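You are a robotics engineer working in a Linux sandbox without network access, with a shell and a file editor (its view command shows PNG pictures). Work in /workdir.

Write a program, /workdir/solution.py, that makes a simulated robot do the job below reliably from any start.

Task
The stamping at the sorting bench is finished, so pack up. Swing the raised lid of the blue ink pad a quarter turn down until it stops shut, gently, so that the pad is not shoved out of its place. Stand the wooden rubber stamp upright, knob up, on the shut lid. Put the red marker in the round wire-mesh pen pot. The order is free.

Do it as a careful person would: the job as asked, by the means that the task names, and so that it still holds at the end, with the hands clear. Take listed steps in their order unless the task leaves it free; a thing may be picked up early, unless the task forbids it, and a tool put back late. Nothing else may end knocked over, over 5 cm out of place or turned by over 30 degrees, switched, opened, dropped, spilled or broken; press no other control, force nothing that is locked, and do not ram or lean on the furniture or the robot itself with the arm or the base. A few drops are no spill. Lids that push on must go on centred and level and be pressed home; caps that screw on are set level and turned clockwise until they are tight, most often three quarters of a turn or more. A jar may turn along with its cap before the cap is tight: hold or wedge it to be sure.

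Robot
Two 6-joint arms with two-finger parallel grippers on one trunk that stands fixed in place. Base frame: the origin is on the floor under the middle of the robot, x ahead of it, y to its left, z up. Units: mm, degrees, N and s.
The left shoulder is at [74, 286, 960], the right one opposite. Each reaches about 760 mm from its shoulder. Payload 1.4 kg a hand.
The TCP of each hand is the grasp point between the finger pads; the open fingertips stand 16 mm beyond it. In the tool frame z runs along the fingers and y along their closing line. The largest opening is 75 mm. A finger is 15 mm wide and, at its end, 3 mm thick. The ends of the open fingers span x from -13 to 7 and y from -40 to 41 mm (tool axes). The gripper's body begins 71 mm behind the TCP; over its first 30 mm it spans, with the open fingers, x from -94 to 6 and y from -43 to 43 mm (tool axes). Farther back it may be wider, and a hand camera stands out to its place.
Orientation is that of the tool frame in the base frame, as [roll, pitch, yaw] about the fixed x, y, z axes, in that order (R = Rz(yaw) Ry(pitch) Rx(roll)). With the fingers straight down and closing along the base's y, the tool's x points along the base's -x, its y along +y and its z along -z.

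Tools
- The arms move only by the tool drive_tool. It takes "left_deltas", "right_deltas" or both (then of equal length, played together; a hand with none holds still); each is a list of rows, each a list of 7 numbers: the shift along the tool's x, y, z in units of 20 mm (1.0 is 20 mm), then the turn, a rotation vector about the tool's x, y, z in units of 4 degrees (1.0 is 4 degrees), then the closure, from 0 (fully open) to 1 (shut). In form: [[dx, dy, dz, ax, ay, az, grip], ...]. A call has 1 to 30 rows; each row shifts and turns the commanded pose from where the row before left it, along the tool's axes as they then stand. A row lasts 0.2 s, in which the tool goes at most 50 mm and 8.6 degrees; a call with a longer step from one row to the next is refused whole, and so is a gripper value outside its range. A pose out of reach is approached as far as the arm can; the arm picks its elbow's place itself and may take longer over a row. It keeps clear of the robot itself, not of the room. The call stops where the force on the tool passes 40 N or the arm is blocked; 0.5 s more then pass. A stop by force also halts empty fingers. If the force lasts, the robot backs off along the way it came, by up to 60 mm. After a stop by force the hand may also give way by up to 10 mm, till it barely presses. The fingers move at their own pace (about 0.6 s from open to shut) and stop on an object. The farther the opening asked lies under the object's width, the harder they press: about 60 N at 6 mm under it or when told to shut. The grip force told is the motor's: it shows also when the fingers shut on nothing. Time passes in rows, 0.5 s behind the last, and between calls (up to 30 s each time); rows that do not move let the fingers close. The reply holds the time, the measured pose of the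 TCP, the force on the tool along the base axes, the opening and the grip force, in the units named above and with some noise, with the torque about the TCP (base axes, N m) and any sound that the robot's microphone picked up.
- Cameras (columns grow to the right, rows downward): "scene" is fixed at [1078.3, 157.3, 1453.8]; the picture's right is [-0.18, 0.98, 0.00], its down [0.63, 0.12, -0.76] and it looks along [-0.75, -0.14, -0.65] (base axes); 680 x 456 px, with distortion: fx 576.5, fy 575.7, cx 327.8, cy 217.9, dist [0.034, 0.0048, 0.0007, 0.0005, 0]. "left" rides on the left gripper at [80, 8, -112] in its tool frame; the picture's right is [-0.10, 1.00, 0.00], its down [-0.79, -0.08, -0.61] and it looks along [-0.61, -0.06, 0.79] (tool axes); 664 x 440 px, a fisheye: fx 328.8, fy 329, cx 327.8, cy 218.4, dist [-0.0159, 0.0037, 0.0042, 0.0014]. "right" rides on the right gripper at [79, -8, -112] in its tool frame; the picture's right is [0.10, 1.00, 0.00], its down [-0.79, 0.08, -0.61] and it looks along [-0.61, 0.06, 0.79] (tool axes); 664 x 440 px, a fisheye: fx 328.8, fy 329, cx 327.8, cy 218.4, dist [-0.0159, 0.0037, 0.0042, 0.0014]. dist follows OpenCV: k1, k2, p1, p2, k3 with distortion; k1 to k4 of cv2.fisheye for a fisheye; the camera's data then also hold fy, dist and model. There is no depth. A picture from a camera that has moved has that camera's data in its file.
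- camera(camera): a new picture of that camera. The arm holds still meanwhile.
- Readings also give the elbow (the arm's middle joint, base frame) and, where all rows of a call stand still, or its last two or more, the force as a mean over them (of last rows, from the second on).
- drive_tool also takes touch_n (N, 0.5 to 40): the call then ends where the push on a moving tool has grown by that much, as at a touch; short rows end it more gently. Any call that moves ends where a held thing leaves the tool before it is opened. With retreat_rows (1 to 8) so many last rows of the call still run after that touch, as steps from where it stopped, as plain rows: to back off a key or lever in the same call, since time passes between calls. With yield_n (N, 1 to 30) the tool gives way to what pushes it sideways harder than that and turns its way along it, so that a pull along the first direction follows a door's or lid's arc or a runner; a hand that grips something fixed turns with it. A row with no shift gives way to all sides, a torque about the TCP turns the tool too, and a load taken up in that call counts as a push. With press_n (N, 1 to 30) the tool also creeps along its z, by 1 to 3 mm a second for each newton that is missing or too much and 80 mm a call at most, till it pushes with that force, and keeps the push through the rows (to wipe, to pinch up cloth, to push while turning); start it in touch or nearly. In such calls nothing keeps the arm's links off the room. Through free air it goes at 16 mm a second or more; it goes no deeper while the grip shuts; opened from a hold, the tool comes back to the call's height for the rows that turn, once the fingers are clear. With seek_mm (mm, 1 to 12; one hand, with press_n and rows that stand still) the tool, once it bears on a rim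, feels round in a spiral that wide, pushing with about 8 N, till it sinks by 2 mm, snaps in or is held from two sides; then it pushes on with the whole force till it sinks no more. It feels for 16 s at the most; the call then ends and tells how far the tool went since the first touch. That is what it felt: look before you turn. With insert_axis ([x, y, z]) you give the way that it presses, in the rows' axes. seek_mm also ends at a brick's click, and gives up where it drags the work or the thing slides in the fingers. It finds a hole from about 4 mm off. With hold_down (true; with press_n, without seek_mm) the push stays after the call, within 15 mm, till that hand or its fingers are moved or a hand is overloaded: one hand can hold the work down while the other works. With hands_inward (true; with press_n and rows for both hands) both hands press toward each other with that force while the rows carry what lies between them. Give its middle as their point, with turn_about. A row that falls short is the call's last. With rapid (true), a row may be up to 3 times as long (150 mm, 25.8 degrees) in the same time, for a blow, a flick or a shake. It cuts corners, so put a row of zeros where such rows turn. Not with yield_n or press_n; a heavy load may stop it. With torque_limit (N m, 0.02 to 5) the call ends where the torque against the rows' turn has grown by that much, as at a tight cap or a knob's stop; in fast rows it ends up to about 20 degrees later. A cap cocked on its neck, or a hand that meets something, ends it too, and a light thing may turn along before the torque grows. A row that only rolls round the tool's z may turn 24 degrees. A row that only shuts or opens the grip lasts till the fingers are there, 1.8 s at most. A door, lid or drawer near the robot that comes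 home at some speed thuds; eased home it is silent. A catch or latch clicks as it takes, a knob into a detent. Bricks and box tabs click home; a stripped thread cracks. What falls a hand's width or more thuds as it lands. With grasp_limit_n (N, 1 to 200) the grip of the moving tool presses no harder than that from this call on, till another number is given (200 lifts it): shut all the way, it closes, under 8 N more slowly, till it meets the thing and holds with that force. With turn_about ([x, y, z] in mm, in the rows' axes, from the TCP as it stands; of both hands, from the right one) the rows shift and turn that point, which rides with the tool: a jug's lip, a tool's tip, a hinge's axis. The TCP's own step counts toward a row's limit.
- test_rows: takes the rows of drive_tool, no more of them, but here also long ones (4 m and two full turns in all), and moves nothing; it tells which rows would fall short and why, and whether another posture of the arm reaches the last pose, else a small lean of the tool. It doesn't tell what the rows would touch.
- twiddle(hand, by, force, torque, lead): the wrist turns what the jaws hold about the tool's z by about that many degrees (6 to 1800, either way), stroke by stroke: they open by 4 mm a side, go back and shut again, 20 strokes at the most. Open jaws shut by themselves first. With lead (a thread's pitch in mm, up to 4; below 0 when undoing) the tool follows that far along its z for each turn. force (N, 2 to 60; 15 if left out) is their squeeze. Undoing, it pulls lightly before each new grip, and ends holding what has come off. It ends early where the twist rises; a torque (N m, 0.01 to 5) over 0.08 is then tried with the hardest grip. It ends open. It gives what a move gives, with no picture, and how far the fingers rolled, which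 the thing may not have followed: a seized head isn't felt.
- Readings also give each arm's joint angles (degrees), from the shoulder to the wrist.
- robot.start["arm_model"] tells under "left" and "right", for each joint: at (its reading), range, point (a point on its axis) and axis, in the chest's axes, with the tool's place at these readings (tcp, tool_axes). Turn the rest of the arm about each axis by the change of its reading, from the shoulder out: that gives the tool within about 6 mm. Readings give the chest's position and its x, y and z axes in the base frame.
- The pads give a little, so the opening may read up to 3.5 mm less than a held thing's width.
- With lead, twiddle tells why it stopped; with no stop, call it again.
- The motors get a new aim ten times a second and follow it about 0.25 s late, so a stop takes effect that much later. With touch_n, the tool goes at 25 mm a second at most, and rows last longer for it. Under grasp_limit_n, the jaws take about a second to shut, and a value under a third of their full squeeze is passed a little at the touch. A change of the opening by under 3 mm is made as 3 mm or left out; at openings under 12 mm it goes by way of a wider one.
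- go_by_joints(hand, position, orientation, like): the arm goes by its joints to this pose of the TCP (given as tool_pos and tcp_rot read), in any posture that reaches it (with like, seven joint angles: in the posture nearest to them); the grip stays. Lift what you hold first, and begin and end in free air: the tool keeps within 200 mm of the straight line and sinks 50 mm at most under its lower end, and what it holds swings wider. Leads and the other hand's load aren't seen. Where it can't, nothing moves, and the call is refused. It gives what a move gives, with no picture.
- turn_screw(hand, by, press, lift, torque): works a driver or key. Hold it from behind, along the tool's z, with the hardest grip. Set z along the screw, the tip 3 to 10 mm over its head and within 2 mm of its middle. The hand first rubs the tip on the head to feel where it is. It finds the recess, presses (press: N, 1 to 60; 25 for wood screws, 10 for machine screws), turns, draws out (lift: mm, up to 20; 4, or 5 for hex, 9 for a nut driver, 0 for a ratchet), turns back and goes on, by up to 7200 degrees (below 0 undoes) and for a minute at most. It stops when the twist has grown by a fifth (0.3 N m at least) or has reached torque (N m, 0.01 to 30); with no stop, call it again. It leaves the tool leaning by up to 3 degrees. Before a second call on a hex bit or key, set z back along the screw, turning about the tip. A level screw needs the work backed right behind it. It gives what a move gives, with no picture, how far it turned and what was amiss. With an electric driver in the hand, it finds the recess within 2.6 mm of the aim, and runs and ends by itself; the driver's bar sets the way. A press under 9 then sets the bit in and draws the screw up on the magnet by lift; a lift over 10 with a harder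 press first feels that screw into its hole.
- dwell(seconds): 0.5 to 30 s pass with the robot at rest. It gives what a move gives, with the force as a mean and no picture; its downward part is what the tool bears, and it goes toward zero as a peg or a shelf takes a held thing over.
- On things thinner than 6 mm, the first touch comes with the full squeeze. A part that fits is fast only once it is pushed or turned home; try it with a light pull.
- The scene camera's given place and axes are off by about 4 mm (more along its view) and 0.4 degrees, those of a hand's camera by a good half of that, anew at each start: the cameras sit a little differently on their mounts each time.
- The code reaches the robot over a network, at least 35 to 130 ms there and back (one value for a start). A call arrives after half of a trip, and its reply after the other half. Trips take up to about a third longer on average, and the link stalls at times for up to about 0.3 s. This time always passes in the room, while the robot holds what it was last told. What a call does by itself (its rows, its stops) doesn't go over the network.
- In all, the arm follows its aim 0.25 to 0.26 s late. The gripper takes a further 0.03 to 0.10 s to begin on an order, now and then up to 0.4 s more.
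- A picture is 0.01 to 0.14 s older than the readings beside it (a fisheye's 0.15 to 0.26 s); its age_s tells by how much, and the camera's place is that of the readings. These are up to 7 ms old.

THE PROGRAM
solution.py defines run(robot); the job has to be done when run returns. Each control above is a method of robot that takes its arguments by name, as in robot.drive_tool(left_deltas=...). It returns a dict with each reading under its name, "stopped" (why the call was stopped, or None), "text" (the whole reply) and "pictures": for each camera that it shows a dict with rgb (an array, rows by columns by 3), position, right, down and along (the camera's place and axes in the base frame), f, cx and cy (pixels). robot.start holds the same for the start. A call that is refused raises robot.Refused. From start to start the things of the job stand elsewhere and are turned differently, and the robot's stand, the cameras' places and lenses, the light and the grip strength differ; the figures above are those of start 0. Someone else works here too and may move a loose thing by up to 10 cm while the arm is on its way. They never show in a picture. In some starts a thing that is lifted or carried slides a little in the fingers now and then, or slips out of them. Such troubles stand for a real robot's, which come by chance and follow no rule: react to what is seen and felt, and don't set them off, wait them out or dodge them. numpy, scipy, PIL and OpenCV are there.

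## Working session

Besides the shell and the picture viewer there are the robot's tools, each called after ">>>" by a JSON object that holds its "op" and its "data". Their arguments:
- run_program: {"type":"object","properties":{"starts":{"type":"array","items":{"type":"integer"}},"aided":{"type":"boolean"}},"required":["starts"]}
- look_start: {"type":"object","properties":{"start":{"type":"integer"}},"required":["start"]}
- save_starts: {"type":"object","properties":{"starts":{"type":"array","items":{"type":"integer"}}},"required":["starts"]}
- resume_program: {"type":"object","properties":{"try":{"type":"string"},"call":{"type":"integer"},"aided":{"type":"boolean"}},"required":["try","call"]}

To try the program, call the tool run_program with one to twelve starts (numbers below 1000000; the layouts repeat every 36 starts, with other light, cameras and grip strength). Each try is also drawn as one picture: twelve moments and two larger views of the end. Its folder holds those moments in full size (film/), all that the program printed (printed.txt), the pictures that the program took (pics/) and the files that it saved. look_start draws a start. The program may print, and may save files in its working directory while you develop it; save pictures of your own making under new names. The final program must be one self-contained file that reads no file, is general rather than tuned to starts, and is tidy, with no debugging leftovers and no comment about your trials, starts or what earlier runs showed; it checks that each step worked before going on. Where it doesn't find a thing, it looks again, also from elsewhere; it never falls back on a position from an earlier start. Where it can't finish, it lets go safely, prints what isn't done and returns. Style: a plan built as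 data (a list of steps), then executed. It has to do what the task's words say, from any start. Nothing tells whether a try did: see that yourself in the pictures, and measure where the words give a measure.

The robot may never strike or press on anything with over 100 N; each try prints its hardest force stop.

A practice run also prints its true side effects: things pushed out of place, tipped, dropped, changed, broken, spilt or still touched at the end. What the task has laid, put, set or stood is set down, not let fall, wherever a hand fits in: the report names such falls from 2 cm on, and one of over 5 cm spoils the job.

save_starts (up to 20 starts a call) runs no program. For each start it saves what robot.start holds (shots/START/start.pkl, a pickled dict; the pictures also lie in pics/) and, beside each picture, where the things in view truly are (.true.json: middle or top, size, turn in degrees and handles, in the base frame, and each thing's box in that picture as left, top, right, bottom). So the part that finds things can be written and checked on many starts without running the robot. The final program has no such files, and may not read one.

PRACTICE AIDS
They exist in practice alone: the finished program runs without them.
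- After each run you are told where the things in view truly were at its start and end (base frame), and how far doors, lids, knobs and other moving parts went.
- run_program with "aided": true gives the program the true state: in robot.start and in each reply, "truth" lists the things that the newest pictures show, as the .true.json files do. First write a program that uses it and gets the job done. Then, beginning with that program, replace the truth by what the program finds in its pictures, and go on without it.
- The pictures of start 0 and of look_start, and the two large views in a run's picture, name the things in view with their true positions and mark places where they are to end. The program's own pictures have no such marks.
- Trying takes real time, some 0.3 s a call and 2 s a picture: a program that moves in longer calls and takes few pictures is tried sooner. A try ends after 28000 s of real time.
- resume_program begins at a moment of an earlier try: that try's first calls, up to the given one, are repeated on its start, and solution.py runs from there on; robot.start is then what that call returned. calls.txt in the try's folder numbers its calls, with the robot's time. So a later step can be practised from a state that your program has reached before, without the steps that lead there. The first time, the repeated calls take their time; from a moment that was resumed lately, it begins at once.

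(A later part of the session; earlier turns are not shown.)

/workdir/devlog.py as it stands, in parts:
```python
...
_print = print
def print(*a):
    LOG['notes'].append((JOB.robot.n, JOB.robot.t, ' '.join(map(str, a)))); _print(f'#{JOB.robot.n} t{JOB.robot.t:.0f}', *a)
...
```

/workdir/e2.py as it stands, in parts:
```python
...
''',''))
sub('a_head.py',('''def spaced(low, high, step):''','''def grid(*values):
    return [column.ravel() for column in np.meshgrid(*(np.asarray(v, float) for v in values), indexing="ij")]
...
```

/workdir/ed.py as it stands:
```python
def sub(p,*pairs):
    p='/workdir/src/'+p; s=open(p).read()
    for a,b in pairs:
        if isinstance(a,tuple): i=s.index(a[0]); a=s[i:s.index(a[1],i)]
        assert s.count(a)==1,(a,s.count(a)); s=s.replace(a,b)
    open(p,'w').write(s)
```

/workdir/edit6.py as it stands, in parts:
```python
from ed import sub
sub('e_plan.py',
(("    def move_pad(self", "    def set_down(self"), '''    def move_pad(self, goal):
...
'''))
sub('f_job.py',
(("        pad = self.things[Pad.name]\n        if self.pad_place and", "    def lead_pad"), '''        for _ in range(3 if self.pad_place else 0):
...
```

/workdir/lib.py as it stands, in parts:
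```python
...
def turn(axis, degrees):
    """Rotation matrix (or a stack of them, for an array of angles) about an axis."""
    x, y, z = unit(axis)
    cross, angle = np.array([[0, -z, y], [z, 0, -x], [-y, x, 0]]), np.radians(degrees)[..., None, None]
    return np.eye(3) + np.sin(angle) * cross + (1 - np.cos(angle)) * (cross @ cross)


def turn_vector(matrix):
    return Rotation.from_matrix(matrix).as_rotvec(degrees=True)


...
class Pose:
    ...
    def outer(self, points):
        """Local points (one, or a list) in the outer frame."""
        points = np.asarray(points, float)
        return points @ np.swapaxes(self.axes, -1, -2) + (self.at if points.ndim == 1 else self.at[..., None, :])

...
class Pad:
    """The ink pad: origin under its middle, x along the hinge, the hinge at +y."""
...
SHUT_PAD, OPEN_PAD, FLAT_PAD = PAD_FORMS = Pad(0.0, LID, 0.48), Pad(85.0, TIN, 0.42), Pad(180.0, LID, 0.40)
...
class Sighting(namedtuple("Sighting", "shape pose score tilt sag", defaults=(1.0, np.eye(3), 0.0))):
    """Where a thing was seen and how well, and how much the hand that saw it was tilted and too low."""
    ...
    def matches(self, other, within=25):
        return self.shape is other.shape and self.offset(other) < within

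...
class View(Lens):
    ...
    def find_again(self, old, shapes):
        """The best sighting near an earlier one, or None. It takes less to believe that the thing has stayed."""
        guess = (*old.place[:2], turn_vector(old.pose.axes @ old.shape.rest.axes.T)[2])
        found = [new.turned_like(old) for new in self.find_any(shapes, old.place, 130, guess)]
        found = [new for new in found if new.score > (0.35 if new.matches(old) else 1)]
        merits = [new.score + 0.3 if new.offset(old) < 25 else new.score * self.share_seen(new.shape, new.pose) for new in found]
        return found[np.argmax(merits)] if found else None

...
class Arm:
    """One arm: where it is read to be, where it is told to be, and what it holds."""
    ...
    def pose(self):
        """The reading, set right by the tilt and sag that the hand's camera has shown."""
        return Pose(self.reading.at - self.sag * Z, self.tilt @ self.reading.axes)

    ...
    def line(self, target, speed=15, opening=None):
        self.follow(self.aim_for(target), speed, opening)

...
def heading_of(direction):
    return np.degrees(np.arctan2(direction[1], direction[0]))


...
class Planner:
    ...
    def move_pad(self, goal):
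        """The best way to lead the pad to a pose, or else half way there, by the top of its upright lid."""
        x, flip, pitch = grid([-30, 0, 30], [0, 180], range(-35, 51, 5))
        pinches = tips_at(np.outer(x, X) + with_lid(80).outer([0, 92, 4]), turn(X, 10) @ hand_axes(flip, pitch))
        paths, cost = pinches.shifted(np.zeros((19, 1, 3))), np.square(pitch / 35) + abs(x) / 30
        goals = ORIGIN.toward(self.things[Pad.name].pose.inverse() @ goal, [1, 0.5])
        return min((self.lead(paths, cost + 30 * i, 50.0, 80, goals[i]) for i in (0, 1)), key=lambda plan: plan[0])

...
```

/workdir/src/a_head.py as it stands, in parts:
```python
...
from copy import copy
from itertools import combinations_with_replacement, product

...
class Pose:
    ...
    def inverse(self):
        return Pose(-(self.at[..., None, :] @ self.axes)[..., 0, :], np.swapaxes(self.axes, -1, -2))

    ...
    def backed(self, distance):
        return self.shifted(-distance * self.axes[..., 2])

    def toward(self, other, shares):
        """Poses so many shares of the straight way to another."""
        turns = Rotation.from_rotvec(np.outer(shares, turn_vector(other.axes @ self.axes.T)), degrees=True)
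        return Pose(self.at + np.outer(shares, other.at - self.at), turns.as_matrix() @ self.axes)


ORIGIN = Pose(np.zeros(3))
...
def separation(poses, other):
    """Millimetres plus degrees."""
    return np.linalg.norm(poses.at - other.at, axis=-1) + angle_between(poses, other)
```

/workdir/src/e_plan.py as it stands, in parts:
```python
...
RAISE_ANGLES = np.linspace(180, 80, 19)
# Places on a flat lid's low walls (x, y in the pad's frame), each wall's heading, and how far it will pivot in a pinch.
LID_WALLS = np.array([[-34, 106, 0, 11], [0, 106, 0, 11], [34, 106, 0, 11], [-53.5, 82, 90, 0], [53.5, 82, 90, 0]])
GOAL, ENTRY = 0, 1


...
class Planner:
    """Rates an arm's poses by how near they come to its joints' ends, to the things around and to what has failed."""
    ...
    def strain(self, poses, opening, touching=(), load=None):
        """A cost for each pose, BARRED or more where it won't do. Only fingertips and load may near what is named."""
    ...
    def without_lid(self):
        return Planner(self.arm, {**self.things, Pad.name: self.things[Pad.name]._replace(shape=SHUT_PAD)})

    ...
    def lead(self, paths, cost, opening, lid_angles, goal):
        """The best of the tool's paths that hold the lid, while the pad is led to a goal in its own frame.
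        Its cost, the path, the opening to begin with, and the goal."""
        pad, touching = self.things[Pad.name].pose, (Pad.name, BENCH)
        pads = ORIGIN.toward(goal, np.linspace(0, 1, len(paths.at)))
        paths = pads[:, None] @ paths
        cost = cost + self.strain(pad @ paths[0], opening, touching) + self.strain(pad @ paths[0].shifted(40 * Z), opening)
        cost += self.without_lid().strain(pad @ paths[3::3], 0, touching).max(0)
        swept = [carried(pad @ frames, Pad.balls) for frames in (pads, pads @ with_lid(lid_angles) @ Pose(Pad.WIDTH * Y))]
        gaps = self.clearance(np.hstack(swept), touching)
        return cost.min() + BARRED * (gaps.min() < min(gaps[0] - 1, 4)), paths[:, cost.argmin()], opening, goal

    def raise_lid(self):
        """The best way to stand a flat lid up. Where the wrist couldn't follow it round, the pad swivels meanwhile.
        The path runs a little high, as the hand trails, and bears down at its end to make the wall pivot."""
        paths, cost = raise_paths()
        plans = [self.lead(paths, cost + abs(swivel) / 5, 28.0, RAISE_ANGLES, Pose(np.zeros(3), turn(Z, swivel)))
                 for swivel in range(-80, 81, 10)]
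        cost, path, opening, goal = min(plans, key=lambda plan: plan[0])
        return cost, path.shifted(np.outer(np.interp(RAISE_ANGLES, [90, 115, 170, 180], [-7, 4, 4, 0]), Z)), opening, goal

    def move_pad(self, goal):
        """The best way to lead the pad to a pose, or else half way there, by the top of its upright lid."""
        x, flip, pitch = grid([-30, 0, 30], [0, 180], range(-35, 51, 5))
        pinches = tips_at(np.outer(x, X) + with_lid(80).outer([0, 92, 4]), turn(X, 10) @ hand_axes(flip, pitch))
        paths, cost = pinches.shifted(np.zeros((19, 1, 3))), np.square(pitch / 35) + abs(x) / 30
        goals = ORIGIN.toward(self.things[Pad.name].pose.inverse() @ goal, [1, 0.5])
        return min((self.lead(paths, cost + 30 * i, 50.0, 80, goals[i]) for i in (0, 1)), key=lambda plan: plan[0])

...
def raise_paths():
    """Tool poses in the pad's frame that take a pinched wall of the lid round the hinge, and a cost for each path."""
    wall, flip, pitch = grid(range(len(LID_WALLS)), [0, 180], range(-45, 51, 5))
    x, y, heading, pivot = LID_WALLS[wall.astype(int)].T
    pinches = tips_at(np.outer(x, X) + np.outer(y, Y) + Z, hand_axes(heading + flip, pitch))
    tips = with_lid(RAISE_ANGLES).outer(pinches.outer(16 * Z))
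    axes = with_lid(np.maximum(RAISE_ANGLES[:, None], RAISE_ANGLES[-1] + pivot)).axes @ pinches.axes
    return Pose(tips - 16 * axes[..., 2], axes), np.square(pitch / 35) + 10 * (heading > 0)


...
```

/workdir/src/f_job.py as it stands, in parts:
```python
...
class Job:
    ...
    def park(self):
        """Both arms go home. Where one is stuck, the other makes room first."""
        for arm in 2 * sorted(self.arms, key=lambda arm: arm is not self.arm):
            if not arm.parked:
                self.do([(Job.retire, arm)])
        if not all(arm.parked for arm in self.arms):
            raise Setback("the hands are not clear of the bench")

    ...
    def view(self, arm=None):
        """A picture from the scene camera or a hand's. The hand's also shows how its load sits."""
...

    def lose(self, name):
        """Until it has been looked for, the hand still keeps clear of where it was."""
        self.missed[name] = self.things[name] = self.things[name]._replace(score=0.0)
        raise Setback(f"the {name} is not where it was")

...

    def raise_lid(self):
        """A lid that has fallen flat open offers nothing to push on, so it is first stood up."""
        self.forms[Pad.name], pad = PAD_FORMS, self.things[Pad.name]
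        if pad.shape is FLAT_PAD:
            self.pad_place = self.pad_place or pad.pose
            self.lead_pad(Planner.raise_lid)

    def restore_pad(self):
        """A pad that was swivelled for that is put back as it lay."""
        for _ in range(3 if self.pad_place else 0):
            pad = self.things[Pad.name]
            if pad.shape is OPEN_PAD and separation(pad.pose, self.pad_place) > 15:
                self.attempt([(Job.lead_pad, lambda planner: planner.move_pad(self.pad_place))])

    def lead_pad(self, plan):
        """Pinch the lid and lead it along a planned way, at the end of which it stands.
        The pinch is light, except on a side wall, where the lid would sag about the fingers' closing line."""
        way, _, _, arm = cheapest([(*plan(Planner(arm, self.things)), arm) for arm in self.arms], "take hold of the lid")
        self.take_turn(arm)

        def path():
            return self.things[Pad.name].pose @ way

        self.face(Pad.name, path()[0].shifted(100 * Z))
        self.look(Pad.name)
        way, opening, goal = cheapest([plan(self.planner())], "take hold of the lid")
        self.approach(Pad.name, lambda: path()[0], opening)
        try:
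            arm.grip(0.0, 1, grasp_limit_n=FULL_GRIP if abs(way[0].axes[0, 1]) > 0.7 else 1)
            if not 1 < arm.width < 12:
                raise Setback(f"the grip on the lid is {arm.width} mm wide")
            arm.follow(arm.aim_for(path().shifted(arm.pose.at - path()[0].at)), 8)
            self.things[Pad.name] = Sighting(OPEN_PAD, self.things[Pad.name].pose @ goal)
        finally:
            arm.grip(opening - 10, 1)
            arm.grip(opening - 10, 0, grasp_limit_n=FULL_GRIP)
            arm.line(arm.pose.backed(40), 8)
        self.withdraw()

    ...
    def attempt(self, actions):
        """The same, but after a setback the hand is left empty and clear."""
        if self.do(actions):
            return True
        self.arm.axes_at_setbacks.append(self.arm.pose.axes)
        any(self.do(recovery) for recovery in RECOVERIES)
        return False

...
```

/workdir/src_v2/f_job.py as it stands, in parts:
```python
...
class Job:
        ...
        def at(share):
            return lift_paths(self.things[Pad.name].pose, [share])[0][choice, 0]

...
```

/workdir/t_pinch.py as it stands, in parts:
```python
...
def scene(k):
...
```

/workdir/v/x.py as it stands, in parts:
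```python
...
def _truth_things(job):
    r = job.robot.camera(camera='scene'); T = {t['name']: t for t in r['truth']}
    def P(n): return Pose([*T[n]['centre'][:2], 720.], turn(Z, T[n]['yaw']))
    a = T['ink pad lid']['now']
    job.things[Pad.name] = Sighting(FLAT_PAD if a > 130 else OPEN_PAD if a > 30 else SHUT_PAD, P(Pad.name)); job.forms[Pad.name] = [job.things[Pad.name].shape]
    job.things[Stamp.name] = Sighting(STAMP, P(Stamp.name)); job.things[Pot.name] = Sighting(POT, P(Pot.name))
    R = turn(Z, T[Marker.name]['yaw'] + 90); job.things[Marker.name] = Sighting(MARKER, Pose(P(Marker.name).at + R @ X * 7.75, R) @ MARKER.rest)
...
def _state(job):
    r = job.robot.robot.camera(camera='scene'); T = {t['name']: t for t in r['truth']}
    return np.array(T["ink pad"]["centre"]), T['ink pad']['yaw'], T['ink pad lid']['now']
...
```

```bash
cd /workdir; cat src/c_view.py
```

```text
# ---------------------------------------------------------------- finding things in a picture

class Sighting(namedtuple("Sighting", "shape pose score tilt sag", defaults=(1.0, np.eye(3), 0.0))):
    """Where a thing was seen and how well, and how much the hand that saw it was tilted and too low."""

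    @property
    def place(self):
        return self.pose.outer(self.shape.key_spot)

    def offset(self, other):
        """How far apart two sightings are; a turn counts as far as it moves the thing's ends."""
        yaw, period = turn_vector(self.pose.axes @ other.pose.axes.T)[2], 360 if self.shape.yaws[-1] > 180 else 180
        turned = abs((yaw + period / 2) % period - period / 2) * (len(self.shape.yaws) > 1)
        return np.linalg.norm(self.place - other.place) + np.radians(turned) * self.shape.span

    def matches(self, other, within=25):
        return self.shape is other.shape and self.offset(other) < within

    def turned_like(self, other):
        """A thing that looks the same after a half turn is taken to face the way it did before."""
        flip = self.shape.yaws[-1] < 180 and self.pose.axes[:, 0] @ other.pose.axes[:, 0] < 0
        return self._replace(pose=self.pose @ Pose(np.zeros(3), turn(Z, 180 * flip)))

    def overlaps(self, other):
        middles = other.pose.inner(self.pose.outer(self.shape.balls[:, :3]))
        return other.shape.solids[0].distance(middles).min() <= 0


def camera_pose(picture):
    axes = np.column_stack([picture["right"], picture["down"], picture["along"]])
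    return Pose(picture["position"], Rotation.from_matrix(axes).as_matrix())


def colour_maps(rgb):
    r, g, b = cv2.split(cv2.GaussianBlur(rgb, (0, 0), 0.8))
    warm, light = (r - b) / (r + b + 10), (r + g + b) / 3
    redness = (r - g) / (r + g + 10)
    cloth = abs(warm + 0.42) <= max(0.2, np.percentile(abs(warm + 0.42), 2))
    blueness, glow = warm / np.median(warm[cloth]), np.log2((light + 1) / np.median(light[cloth] + 1))
    tin, red = ramp(-warm, -0.1, 0.0), ramp(redness, 0.08, 0.2) * ramp((g - b) / (r + 10), 0.2, 0.1)
    glare = ramp(b, 225, 245)
    return [ramp(warm, 0.05, 0.15) * ramp(redness, -0.03, 0.01) * ramp(redness, 0.36, 0.26) * ramp(g - b, 0, 6) * ramp(r, 45, 75),
            red * ramp(warm, 0.03, 0.14),
            red,
            ramp(light, 60, 110) * ramp(abs(warm), 0.25, 0.15),
            ramp(abs(warm), 0.26, 0.14) * ramp(light, 150, 115) * ramp(redness, 0.2, 0.1),
            tin,
            tin * (0.3 + 0.7 * ramp(blueness, 0.75, 0.55) * ramp(glow + 1.5 * blueness, 1.5, 1.2)),
            tin * np.maximum(0.3 + 0.7 * ramp(blueness, 0.03, 0.15) * ramp(glow + 0.8 * blueness, 0.85, 1.1), 0.7 * glare),
            np.full_like(light, 0.65),
            ramp(-warm, 0.04, 0.14)]


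def edge_maps(rgb, cloth):
    """For each direction, how much each pixel lies on a straight edge, measured against the cloth's own mottle."""
    smooth = cv2.GaussianBlur(np.sqrt(rgb + 10), (0, 0), 0.7)
    gx, gy = cv2.Scharr(smooth, -1, 1, 0), cv2.Scharr(smooth, -1, 0, 1)
    mottle = np.vstack([gx[cloth], gy[cloth]]) if cloth.sum() > 2000 else gx.reshape(-1, 3)
    size = np.linalg.norm(mottle, axis=1)
    mottle = mottle[size <= np.percentile(size, 85)]
    spread = mottle.T @ mottle / len(mottle)
    whiten = np.linalg.inv(np.linalg.cholesky(spread + (0.03 * np.trace(spread) + 1e-6) * np.eye(3))).astype(np.float32)
    gx, gy = gx @ whiten.T, gy @ whiten.T
    v, u = np.mgrid[-6:7, -6:7]
    maps = []
    for angle in np.arange(EDGE_BINS) * np.pi / EDGE_BINS:
        c, s = float(np.cos(angle)), float(np.sin(angle))
        line = np.exp(-(u * c + v * s) ** 2 / 18 - (v * c - u * s) ** 2 / 0.4).astype(np.float32)
        line /= line.sum()
        across = np.square(cv2.filter2D(gy * c - gx * s, -1, line)) @ np.ones(3, np.float32)
        along = cv2.filter2D(np.square(gx * c + gy * s) @ np.ones(3, np.float32), -1, line)
        maps.append(across / (cv2.dilate(across, np.ones((3, 3))) + 2 * along + 6))
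    return maps


class Lens:
    """A camera at a pose, and the parts of its picture in which it can't see the bench."""

    def __init__(self, picture, camera):
        self.picture, self.camera = picture, camera
        self.blind = np.ones(picture["rgb"].shape[:2], bool)
        self.blind[2:-2, 2:-2] = False
        if picture["model"] == "fisheye":
            v, u = np.indices(self.blind.shape)
            self.blind |= np.hypot(u - picture["cx"], v - picture["cy"]) > 1.04 * picture["f"]

    def project(self, points):
        p = self.picture
        x, y, z = np.moveaxis(self.camera.inner(points).astype(np.float32), -1, 0)
        k = [float(value) for value in p["dist"]]
        if p["model"] == "fisheye":
            radius = np.sqrt(x * x + y * y) + 1e-6
            angle = np.arctan2(radius, z)
            s = angle * angle
            scale = angle * (1 + s * (k[0] + s * (k[1] + s * (k[2] + s * k[3])))) / radius
            x, y = x * scale, y * scale
        else:
            z = np.maximum(z, 1)
            x, y = np.clip(x / z, -2, 2), np.clip(y / z, -2, 2)
            s = x * x + y * y
            scale = 1 + s * (k[0] + s * (k[1] + s * k[4]))
            x, y = (x * scale + 2 * k[2] * x * y + k[3] * (s + 2 * x * x),
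                    y * scale + 2 * k[3] * x * y + k[2] * (s + 2 * y * y))
        return p["cx"] + p["f"] * x, p["cy"] + p["fy"] * y

    def pixels(self, points):
        u, v = self.project(points)
        height, width = self.blind.shape
        return np.clip(v + 0.5, 0, height - 1).astype(int), np.clip(u + 0.5, 0, width - 1).astype(int)

    def pixels_per_mm(self, point):
        return self.picture["f"] / np.linalg.norm(point - self.camera.at)

    def sees(self, points):
        return ~self.blind[self.pixels(points)]

    def hull_mask(self, points):
        corners = cv2.convexHull(np.column_stack(self.project(points)).astype(np.int32))
        return cv2.fillConvexPoly(np.zeros(self.blind.shape, np.uint8), corners, 1) > 0

    def hide_hulls(self, hulls):
        for points in hulls:
            self.blind |= self.hull_mask(points)

    def hide_balls(self, balls):
        mask = np.zeros(self.blind.shape, np.uint8)
        for ball, u, v in zip(balls, *self.project(balls[:, :3])):
            if self.camera.inner(ball[:3])[2] > ball[3]:
                cv2.circle(mask, (int(u), int(v)), int(ball[3] * self.pixels_per_mm(ball[:3])), 1, -1)
        self.blind |= mask > 0


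class View(Lens):
    """A picture with the evidence for edges and colours in it."""
    UNSEEN, NO_EVIDENCE = np.array([0.2] * EDGE_BINS + [0.8] * len(COLOURS)), 0.2 * 0.8 ** 2

    def __init__(self, picture):
        super().__init__(picture, camera_pose(picture))
        self.tcp, self.likeliest = None, np.zeros(6)
        rgb = np.asarray(picture["rgb"], np.float32)
        colours = colour_maps(rgb)
        self.maps = np.stack(edge_maps(rgb, colours[-1] > 0.9) + colours)

    def mount(self, arm):
        """Put the camera where the hand is believed to be. Fits will lean back a little toward the plain reading."""
        self.camera, self.tcp = arm.pose @ arm.camera, arm.pose.at
        self.likeliest = 0.35 * np.array([0, 0, 0, *turn_vector(arm.tilt)[:2], -arm.sag])

    def held_still(self):
        """The same picture, for fits that take the camera's pose as it stands."""
        view = copy(self)
        view.tcp, view.likeliest = None, np.zeros(6)
        return view

    def evidence(self, reach):
        """The maps with each edge spread over so many pixels to either side, and neutral where the camera is blind."""
        maps, reach = self.maps.copy(), round(reach)
        maps[:, self.blind] = self.UNSEEN[:, None]
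        for edges in maps[:EDGE_BINS * (reach > 0)]:
            disc = cv2.getStructuringElement(cv2.MORPH_ELLIPSE, (2 * reach + 1,) * 2)
            edges[:] = cv2.GaussianBlur(cv2.dilate(edges, disc), (0, 0), reach / 2)
        return maps

    def share_seen(self, shape, pose):
        outline = pose.outer(shape.template(pose.inner(self.camera.at), 6).points)
        return np.mean(self.sees(outline) & ~CROSSBEAM.covers(self.camera.at, outline, False))

    def area(self, colour, outline):
        """About how many square millimetres of a colour show within an outline."""
        return self.maps[colour][self.hull_mask(outline) & ~self.blind].sum() / self.pixels_per_mm(outline.mean(0)) ** 2

    def scorer(self, shape, pose, step, maps):
        """A function that rates poses near this one: the mean edge evidence, scaled down where colours are amiss."""
        template = shape.template(pose.inner(self.camera.at), step)
        u0, v0 = self.project(pose.outer(template.points))
        u1, v1 = self.project(pose.outer(template.points + template.tangents))
        bins = np.rint(np.arctan2(v1 - v0, u1 - u0) * EDGE_BINS / np.pi).astype(int) % EDGE_BINS
        weights = np.hypot(u1 - u0, v1 - v0)
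        points, layers = np.vstack([template.points, template.spots]), np.concatenate([bins, template.colours])

        def rate(poses):
            values = maps[(layers, *self.pixels(poses.outer(points)))]
            return values[:, :len(bins)] @ weights / weights.sum() * values[:, len(bins):].mean(1) ** 2

        return rate

    def candidates(self, shape, middle, radius, count):
        """The best few distinct (x, y, yaw) on a coarse grid, for the thing at rest."""
        line = np.arange(-radius, radius + 1, 5.0)
        spots = np.stack(np.meshgrid(middle[0] + line, middle[1] + line, [BENCH_Z]), -1).reshape(-1, 3)
        key = self.pixels(spots + shape.rest.outer(shape.key_spot))
        coloured = cv2.dilate(self.maps[shape.key_colour] * ~self.blind, np.ones((5, 5)))[key] > 0.5
        distances = np.hypot(*(spots - middle)[:, :2].T)
        spots = spots[(coloured | (distances < 20)) & (distances <= radius) & on_near_bench(spots)]
        if not len(spots):
            return []
        scale = self.pixels_per_mm(np.median(spots, axis=0))
        maps = self.evidence(3 * scale)
        tiles = np.floor(spots[:, :2] * scale / (0.25 * self.picture["f"])) @ [1, 1000]
        scores = np.zeros((len(spots), len(shape.yaws)))
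        for tile, (i, yaw) in product(np.unique(tiles), enumerate(shape.yaws)):
            poses = Pose(spots[tiles == tile], turn(Z, yaw)) @ shape.rest
            scores[tiles == tile, i] = self.scorer(shape, Pose(poses.at.mean(0), poses.axes[0]), 12, maps)(poses)
        best = []
        while len(best) < count and scores.max() > 0.05:
            i, j = np.unravel_index(scores.argmax(), scores.shape)
            best.append((*spots[i, :2], shape.yaws[j]))
            alike = np.cos(np.radians(shape.yaws - shape.yaws[j])) > 0.9
            scores[np.ix_(np.linalg.norm(spots - spots[i], axis=1) < 11, alike)] = 0
        return best

    def fit(self, shape, poses_of, spread, doubt, reaches, likeliest=0.0):
        """Climb to the best parameters by the cross-entropy method; doubt is each one's prior deviation.
        The score is 0 for no evidence at all, and 1 for a fair match of the part that is in sight."""
        random = np.random.default_rng(0)
        mean, root = np.zeros(len(spread)), np.diag(spread)
        for maps in reaches:
            rate = self.scorer(shape, poses_of(mean[None])[0], 3.5, maps)
            for _ in range(6):
                tries = mean + random.normal(size=(90, len(mean))) @ root
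                unlikely = 0.006 * np.square((tries - likeliest) / doubt).sum(1)
                elite = tries[np.argsort(rate(poses_of(tries)) - unlikely)[-14:]]
                root = np.linalg.cholesky(0.5 * root.T @ root + 0.5 * (elite - mean).T @ (elite - mean) / len(elite)).T
                mean = elite.mean(0)
        poses = poses_of(mean[None])
        share = max(self.share_seen(shape, poses[0]), 0.65)
        return mean, float(rate(poses)[0] - self.NO_EVIDENCE) / (shape.fair - self.NO_EVIDENCE) / share

    def refine(self, shape, x, y, yaw, reaches):
        """Fit the thing at rest. A hand's camera is not quite where it is read, so its tilt and height are fitted too."""
        eye, pivot = self.camera.at, shape.rest.outer(shape.key_spot)[2] * Z
        tcp, loose = (eye, 0.05) if self.tcp is None else (self.tcp, 1.0)

        def frames(p):
            tilt = Rotation.from_rotvec(p[:, 3:5] @ [X, Y], degrees=True).as_matrix()
            up, sight = tilt[:, :, 2], np.array([x, y, BENCH_Z]) + pivot + p[:, :2] @ [X, Y] - eye
            depth = (up @ (tcp - eye) - (tcp[2] - BENCH_Z - pivot[2] - p[:, 5])) / np.sum(up * sight, axis=1)
            return tilt, Pose(eye + depth[:, None] * sight - tilt @ pivot, tilt @ turn(Z, yaw + p[:, 2])) @ shape.rest

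        best, score = self.fit(shape, lambda p: frames(p)[1], [3, 3, 4, 2 * loose, 2 * loose, 3 * loose],
                               [99, 99, 99, 3 * loose, 3 * loose, 5 * loose], reaches, self.likeliest)
        tilt, pose = (item[0] for item in frames(best[None]))
        if shape is FLAT_PAD and score > 0.5:
            score *= 0.5 + 0.5 * ramp(self.edge_evidence(FlatLid(), pose, 1.0), 0.35, 0.5)
        return Sighting(shape, Pose(tcp + (pose.at - tcp) @ tilt - best[5] * Z, tilt.T @ pose.axes), score, tilt.T, best[5])

    def find(self, shape, middle, radius, *guesses):
        """Sightings of the thing within a radius of a place, the best first."""
        candidates = [*guesses, *self.candidates(shape, np.array(middle, float), radius, 6 if radius < 200 else 9)]
        if not candidates:
            return []
        scale = self.pixels_per_mm(np.array([*candidates[0][:2], BENCH_Z]))
        reaches = [self.evidence(mm * scale) for mm in (2.5, 1.0, 0)]
        return sorted((self.refine(shape, *candidate, reaches) for candidate in candidates), key=lambda found: -found.score)

    def find_any(self, shapes, middle, radius, *guesses):
        """The same for any of several forms. A lid may lean forward, and no part of a flat pad is a pad by itself."""
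        found = [new for shape in shapes for new in self.find(shape, middle, radius, *guesses)]
        if OPEN_PAD in shapes and all(new.score < 1.2 for new in found):
            found += [new._replace(shape=OPEN_PAD) for new in self.find(LEANING_PAD, middle, radius, *guesses)]
        for flat in [new for new in found if new.shape is FLAT_PAD and new.score > 1]:
            found = [new for new in found if new.shape is FLAT_PAD or np.linalg.norm(new.place - flat.pose.outer(Pad.HALF_WIDTH * Y)) > 70]
        return sorted(found, key=lambda new: -new.score)

    def find_again(self, old, shapes):
        """The best sighting near an earlier one, or None. It takes less to believe that the thing has stayed."""
        guess = (*old.place[:2], turn_vector(old.pose.axes @ old.shape.rest.axes.T)[2])
        found = [new.turned_like(old) for new in self.find_any(shapes, old.place, 130, guess)]
        found = [new for new in found if new.score > (0.35 if new.matches(old) else 1)]
        merits = [new.score + 0.3 if new.offset(old) < 25 else new.score * self.share_seen(new.shape, new.pose) for new in found]
        return found[np.argmax(merits)] if found else None

    def edge_evidence(self, shape, pose, within):
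        """How well a thing's edges show within so many mm, whatever glare does to its colours."""
        maps = self.evidence(min(within * self.pixels_per_mm(pose.outer(shape.key_spot)), 14))
        maps[EDGE_BINS:] = 1
        return self.scorer(shape, pose, 3.5, maps)(pose[None])[0]

    def find_held_marker(self, hand, grasped):
        """The marker stays in the plane between the fingers, where each of a fan of sight lines
        meets its white end, its red barrel or neither. That tells its pose even when it points at the camera.
        Red that also shows beside that plane belongs to the background."""
        eye, bearings = hand.inner(self.camera.at), np.arange(-56, -1, 0.25)
        fan = eye * [1, 0, 1] + 175 * turn(Y, bearings) @ Z + np.outer(range(-36, 37, 2), Y)[:, None]
        whites, reds = (self.maps[colour][self.pixels(hand.outer(fan))] for colour in (WHITE, SHADED_RED))
        beside = cv2.blur(np.array([reds[:9].max(0), reds[-9:].max(0)]), (15, 1)).max(0)
        white, red = whites[14:-14].max(0), np.minimum(reds[14:-14].max(0), 1 - 0.8 * beside)
        swing, slide, shift = grid(np.arange(-69, 70, 1.5), range(-18, 19, 3), np.arange(-4.5, 5, 1.5))
        pivot, along = grasped.outer(grasped.inner(10 * Z)[2] * Z), grasped.axes[:, 2]
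        poses = Pose(pivot, turn(Y, swing)) @ grasped.shifted(np.outer(slide, along) + np.outer(shift, np.cross(Y, along)) - pivot)
        ends, flank = np.array([0, *Marker.BARREL, Marker.LENGTH]), (Marker.RADIUS - 0.5) * np.cross(Y, poses.axes[..., 2])
        x, _, z = np.moveaxis(poses.outer(np.outer(ends, Z))[:, :, None] + np.stack([flank, -flank], 1)[:, None] - eye, -1, 0)
        corners = np.degrees(np.arctan2(x, z))
        corners = np.concatenate([corners[:, :-1], corners[:, 1:]], -1)
        met = (corners.min(-1, keepdims=True) < bearings) & (bearings < corners.max(-1, keepdims=True))
        level = poses.inverse().outer(eye)[:, 2:]
        nearest = np.where(met, abs(level - np.clip(level, ends[:-1], ends[1:]))[..., None], np.inf).argmin(1)
        evidence = (met[:, 0] & (nearest == 0)) @ (1.3 * white - 1) + (nearest == 1) @ (1.6 * red - 0.6)
        return poses[np.argmax(evidence - abs(swing) / 12 - np.square(slide / 6) - np.square(shift / 2.5))]

    def find_held(self, shape, hand, grasped):
        """The pose in the hand of a thing that may have slid or swung between the fingers since it was grasped."""
        if shape is MARKER:
            return self.find_held_marker(hand, grasped)
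        reaches = [self.evidence(reach) for reach in (9, 3, 0)]
        for maps in reaches:
            maps[CLOTH] = 1
        doubt = np.array([4, 2, 5, 2, 10, 2])

        def slid(p):
            return Pose(p[:, :3], Rotation.from_rotvec(p[:, 3:], degrees=True).as_matrix()) @ grasped

        unmoved = self.fit(shape, lambda p: hand @ slid(p), np.ones(6), np.full(6, 2), reaches[1:])[1]
        fits = [self.fit(shape, lambda p: hand @ slid(p), doubt * boldness, doubt, reaches) for boldness in (0.5, 1, 2)]
        score, best = max(((score - 0.04 * np.square(p / doubt).sum(), p) for p, score in fits), key=lambda fit: fit[0])
        return slid(best[None])[0] if score > max(unmoved + 0.25, 0.9) else grasped


def on_near_bench(points):
    sideways = abs(points[..., 1]) - 300
    return (np.hypot(points[..., 0] - 60, sideways) < 760) & (points[..., 0] > -50)
```

```bash
cd /workdir; export OMP_NUM_THREADS=1 OPENBLAS_NUM_THREADS=1; rm -rf src_v4; cp -r src src_v4; cat > edit7.py <<'E'
from ed import sub
sub('e_plan.py',
(('# Places on a flat lid', 'GOAL, ENTRY'), '''# Places on a flat lid's low walls (x, y in the pad's frame), each wall's heading, and how far it may pivot in a pinch.
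LID_WALLS = np.array([*product([-34, 0, 34], [106], [0], [1, 6, 11]), *product([-53.5, 53.5], [82], [90], [0])])
'''),
('''        cost += self.without_lid().strain(pad @ paths[3::3], 0, touching).max(0)
''', '''        lidless = self.without_lid()
        cost += np.maximum(lidless.strain(pad @ paths[3::3], 0, touching).max(0), lidless.strain(pad @ paths[-1].backed(40), 0, touching))
'''),
('''        """The best way to lead the pad to a pose, or else half way there, by the top of its upright lid."""''',
 '''        """The best way to lead the pad to a pose in its own frame, or else half way there, by the top of its upright lid."""'''),
('''        goals = ORIGIN.toward(self.things[Pad.name].pose.inverse() @ goal, [1, 0.5])
''', '''        goals = ORIGIN.toward(goal, [1, 0.5])
'''),
('np.square(pitch / 35) + 10 * (heading > 0)', 'np.square(pitch / 35) + pivot / 2 + 15 * (heading > 0)'),
)
sub('f_job.py',
(('    def raise_lid(self):', '    def lead_pad('), '''    def raise_lid(self):
        """A lid that has fallen flat open offers nothing to push on, so it is first stood up."""
        self.forms[Pad.name] = PAD_FORMS
        if self.things[Pad.name].shape is FLAT_PAD:
            self.pad_place = self.pad_place or self.survey_pad()
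            self.lead_pad(Planner.raise_lid)

    def restore_pad(self):
        """A pad that has slid or was swivelled for that is put back as it lay."""
        for _ in range(3):
            if not self.pad_place or self.things[Pad.name].shape is not OPEN_PAD:
                return
            way_back = self.survey_pad().inverse() @ self.pad_place
            if separation(way_back, ORIGIN) < 18:
                return
            self.attempt([(Job.lead_pad, partial(Planner.move_pad, goal=way_back))])

'''),
('''    def lose(self, name):''', '''    def survey_pad(self):
        """The pad's pose, if possible by the scene camera, whose errors are the same each time."""
        self.park()
        old = self.things[Pad.name]
        new = self.view().find_again(old, [old.shape])
        return new.pose if new and new.score > 0.9 and new.matches(old, 60) else old.pose

    def lose(self, name):'''),
)
sub('a_head.py', ('from itertools', 'from functools import partial\nfrom itertools'))
E
cat ed.py; python edit7.py; ./build.sh; diff src_v4/e_plan.py src/e_plan.py; cat t_pinch9.py
```

```text
def sub(p,*pairs):
    p='/workdir/src/'+p; s=open(p).read()
    for a,b in pairs:
        if isinstance(a,tuple): i=s.index(a[0]); a=s[i:s.index(a[1],i)]
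        assert s.count(a)==1,(a,s.count(a)); s=s.replace(a,b)
    open(p,'w').write(s)
10,11c10,11
< # Places on a flat lid's low walls (x, y in the pad's frame), each wall's heading, and how far it will pivot in a pinch.
< LID_WALLS = np.array([[-34, 106, 0, 11], [0, 106, 0, 11], [34, 106, 0, 11], [-53.5, 82, 90, 0], [53.5, 82, 90, 0]])
---
> # Places on a flat lid's low walls (x, y in the pad's frame), each wall's heading, and how far it may pivot in a pinch.
> LID_WALLS = np.array([*product([-34, 0, 34], [106], [0], [1, 6, 11]), *product([-53.5, 53.5], [82], [90], [0])])
162c162,163
<         cost += self.without_lid().strain(pad @ paths[3::3], 0, touching).max(0)
---
>         lidless = self.without_lid()
>         cost += np.maximum(lidless.strain(pad @ paths[3::3], 0, touching).max(0), lidless.strain(pad @ paths[-1].backed(40), 0, touching))
177c178
<         """The best way to lead the pad to a pose, or else half way there, by the top of its upright lid."""
---
>         """The best way to lead the pad to a pose in its own frame, or else half way there, by the top of its upright lid."""
181c182
<         goals = ORIGIN.toward(self.things[Pad.name].pose.inverse() @ goal, [1, 0.5])
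---
>         goals = ORIGIN.toward(goal, [1, 0.5])
239c240
<     return Pose(tips - 16 * axes[..., 2], axes), np.square(pitch / 35) + 10 * (heading > 0)
---
>     return Pose(tips - 16 * axes[..., 2], axes), np.square(pitch / 35) + pivot / 2 + 15 * (heading > 0)
from t_pinch import *
def two(k):
    s=scene(k)
    if not s: return
    W,A=s; p=W[Pad.name].pose; t=time.time()
    c,way,_,goal=min((Planner(a,W).raise_lid() for a in A),key=lambda p:p[0]); t=time.time()-t
    sw=turn_vector(goal.axes)[2]; c2=0
    if c<900 and abs(sw)>15:
        W[Pad.name]=Sighting(OPEN_PAD,p@goal); c2=min(Planner(a,W).move_pad(p)[0] for a in A)
    return (c,c2,sw),f'{k} {p.at[:2].round()} {heading_of(p.axes[:,1]):.0f} c {c:.0f} swivel {sw:.0f} wall {way[0].outer(16*Z).round()} back {c2:.0f} {t:.1f}s'
if __name__=='__main__':
    R=[]
    with mp.Pool(2) as p:
        for s in p.imap(two,eval(sys.argv[1])):
            if s:
                R.append(s[0])
                if max(s[0][:2])>900 or abs(s[0][2])>55: print(s[1],flush=True)
    R=np.array(R); ok=R[:,:2].max(1)<900; print(len(R),ok.mean(),(R[:,0]<900).mean(),np.unique(abs(R[ok,2]).round(),return_counts=True))
```

```bash
cd /workdir; export OMP_NUM_THREADS=1 OPENBLAS_NUM_THREADS=1; cat t_pinch.py | head -30; cat > t_pinch10.py <<'E'
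from t_pinch import *
def two(k):
    s=scene(k)
    if not s: return
    W,A=s; p=W[Pad.name].pose; t=time.time()
    c,way,_,goal=min((Planner(a,W).raise_lid() for a in A),key=lambda p:p[0]); t=time.time()-t
    sw=turn_vector(goal.axes)[2]; c2=0
    piv=100-np.linalg.norm(turn_vector(goal.axes.T@way[-1].axes@way[0].axes.T)); side=abs(way[0].axes[0,1])>0.7
    if c<900 and abs(sw)>15:
        W[Pad.name]=Sighting(OPEN_PAD,p@goal); c2=min(Planner(a,W).move_pad(goal.inverse())[0] for a in A)
    return (c,c2,sw,round(piv),side,t),f'{k} {p.at[:2].round()} {heading_of(p.axes[:,1]):.0f} c {c:.0f} swivel {sw:.0f} wall {way[0].outer(16*Z).round()} back {c2:.0f} {t:.1f}s'
if __name__=='__main__':
    R=[]
    with mp.Pool(2) as p:
        for s in p.imap(two,eval(sys.argv[1])):
            if s:
                R.append(s[0])
                if max(s[0][:2])>900: print(s[1],flush=True)
    R=np.array(R); ok=R[:,:2].max(1)<900; print(len(R),ok.mean(),(R[:,0]<900).mean(),np.unique(abs(R[ok,2]).round(),return_counts=True),np.unique(R[ok,3],return_counts=True),R[ok,4].mean(),R[:,5].mean())
E
time python t_pinch10.py "range(120)"
```

```text
from t_plan import *
def scene(k):
    i=k%36; rng=np.random.default_rng(k)
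    r=FakeRobot(i); W=world(i); pad=W[Pad.name].pose
    for _ in range(50):
        a=np.radians(rng.uniform(-50,50)); d=rng.uniform(55,95)
        p=pad@Pose([d*np.sin(a),-d*np.cos(a),0],turn(Z,rng.uniform(-15,15)))
        pts=p.outer(np.array(list(product([-55,0,55],[-36,0,36,72,108],[5.]))))
        if p.at[0]<600 and all(min(s.distance(W[n].pose.inner(pts)).min() for s in W[n].shape.solids)>12 for n in W if n!=Pad.name): break
    else: return None
    W[Pad.name]=Sighting(FLAT_PAD,p); return W,[Arm(r,h) for h in ('left','right')]
def one(k):
    s=scene(k)
    if not s: return
    W,A=s; p=W[Pad.name].pose; t=time.time()
    plans=[(*Planner(a,W).handover(b),a) for a,b in (A,A[::-1])]
    b=min(plans,key=lambda p:p[0]); d=''
    if b[0]<BARRED: d=f'{b[-1].side} wall {b[1].outer(16*Z).round().astype(int).tolist()} z {b[1].axes[:,2].round(1).tolist()} angle {b[2]} start {b[4]:.0f} pz {(b[3][:,2]@p.axes).round(1).tolist()}'
    return b[0],f'{k} {p.at[:2].round()} {heading_of(p.axes[:,1]):.0f} {[round(float(x[0]),1) for x in plans]} {d} {time.time()-t:.1f}s'
if __name__=='__main__':
    R=[]
    with mp.Pool(2) as p:
        for s in p.imap(one,eval(sys.argv[1])):
            if s:
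                R.append(s[0])
                if len(sys.argv)<3 or s[0]>float(sys.argv[2]): print(s[1],flush=True)
    R=np.array(R); print(len(R),(R<BARRED).mean(0),(R<20).mean(0))
7 [363. -74.] 2 c 2019 swivel -20 wall [  0. 106.   1.] back 0 1.5s
13 [ 218. -368.] -114 c 41 swivel 50 wall [-54.  82.   6.] back 1000 1.2s
18 [ 346. -164.] -4 c 1036 swivel -60 wall [ 34. 106.   6.] back 0 1.5s
23 [ 465. -182.] 11 c 1034 swivel -70 wall [-34. 106.   4.] back 0 1.2s
26 [440.  -5.] -89 c 1025 swivel -30 wall [ 34. 106.   4.] back 0 1.0s
31 [ 480. -209.] -30 c 1028 swivel -20 wall [  0. 106.   2.] back 0 1.2s
42 [390. -74.] -24 c 1055 swivel 0 wall [54. 82.  4.] back 0 1.4s
54 [ 360. -142.] -10 c 1057 swivel -50 wall [-34. 106.   6.] back 0 1.5s
66 [ 594. -173.] 51 c 1025 swivel -40 wall [-34. 106.   6.] back 0 0.8s
69 [465. -55.] -102 c 1018 swivel 50 wall [-34. 106.   5.] back 0 0.9s
70 [373.  29.] -101 c 1046 swivel 80 wall [54. 82.  6.] back 0 1.1s
78 [392. -82.] -33 c 1038 swivel 0 wall [54. 82.  5.] back 0 1.4s
79 [376. -86.] -8 c 1057 swivel -70 wall [-34. 106.   2.] back 0 1.5s
90 [ 348. -160.] 4 c 1036 swivel -70 wall [ 34. 106.   6.] back 0 1.6s
92 [ 255. -487.] 54 c 1033 swivel -40 wall [54. 82.  6.] back 0 0.9s
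95 [ 456. -185.] 9 c 1029 swivel -70 wall [-34. 106.   4.] back 0 1.4s
105 [425. -54.] -110 c 1026 swivel -10 wall [ 34. 106.   4.] back 0 1.1s
106 [388.   5.] -111 c 1028 swivel 0 wall [-34. 106.   3.] back 0 1.2s
111 [496. -63.] 162 c 1023 swivel 70 wall [ 34. 106.   5.] back 0 0.9s
114 [403. -71.] -37 c 1036 swivel 0 wall [54. 82.  5.] back 0 1.5s
115 [372. -82.] 0 c 2019 swivel -20 wall [  0. 106.   1.] back 0 1.6s
104 0.7980769230769231 0.8076923076923077 (array([ 0., 10., 20., 30., 40., 50., 60., 70., 80.]), array([16, 13, 10, 12,  8,  4, 10,  4,  6])) (array([ 0.,  6., 11.]), array([14, 14, 55])) 0.1686746987951807 0.9529226903732007
real	0m51.646s
user	1m38.837s
sys	0m2.748s
```

```bash
cd /workdir; export OMP_NUM_THREADS=1 OPENBLAS_NUM_THREADS=1; cat > edit8.py <<'E'
from ed import sub
sub('e_plan.py',
('[1, 6, 11]', '[6, 11]'),
('pivot / 2 + 15 * (heading > 0)', 'pivot / 2 + 15 * (heading > 0)'),
(('        lidless = self.without_lid()', '        swept = '), '''        cost += self.without_lid().strain(pad @ paths[3::3], 0, touching).max(0)
        cost += np.minimum(self.without_lid().strain(pad @ paths[-1].backed(30), 0, touching), 15)
'''),
('[-7, 4, 4, 0]', '[-BEAR[0], 4, 4, 0]'),
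('GOAL, ENTRY = 0, 1', 'GOAL, ENTRY = 0, 1\nBEAR = [7]'),
)
sub('f_job.py', ('arm.line(arm.pose.backed(40), 8)', 'arm.line(arm.pose.backed(30), 8)'))
E
python edit8.py; cat > exp22.py <<'E'
VARIANTS = [7, 14, 14, 7]
def _exp(robot):
    job = Job(robot); job.survey_pad = lambda: ORIGIN
    _grip = Arm.grip; held = []
    def grip(self, opening, rows, **k):
        if self.opening == 0 and rows == 1: held.append((_state(job)[2], self.width, (self.reading.at - self.aim.at)[2].round()))
        _grip(self, opening, rows, **k)
    Arm.grip = grip
    _lead = Job.lead_pad
    def lead(self, plan):
        def p(planner):
            lead.last = plan(planner); return lead.last
        _lead(self, p)
    Job.lead_pad = lead
    for V in VARIANTS:
        BEAR[0] = V; a = _state(job)
        for _ in range(2):
            if a[2] < 170: job.attempt([(_knock,)]); a = _state(job)
        if a[2] < 170: _print('not flat', a[2]); break
        _truth_things(job); held.clear(); job.attempt([(Job.raise_lid,)]); job.park(); b = _state(job); r = lead.last; sw = turn_vector(r[3].axes)[2]
        _print(f'V{V} y{r[1][0].outer(16 * Z)[1]:.0f} sw{sw:.0f}', *[f'{x}' for h in held[-1:] for x in h], '->', b[2], ((b[0] - a[0]) @ turn(Z, a[1]))[:2].round(), round((b[1] - a[1] - sw + 180) % 360 - 180))
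_run = _exp
E
cat exp4.py exp12.py exp22.py > v/x.py; ./mk.sh v/x.py; python t_pinch10.py "range(120)" | tail -1
```

```text
104 0.8942307692307693 0.9038461538461539 (array([ 0., 10., 20., 30., 40., 50., 60., 70., 80.]), array([22,  9, 10, 10, 10,  7,  8,  9,  8])) (array([ 0.,  6., 11.]), array([15,  9, 69])) 0.16129032258064516 0.7302301571919367
```

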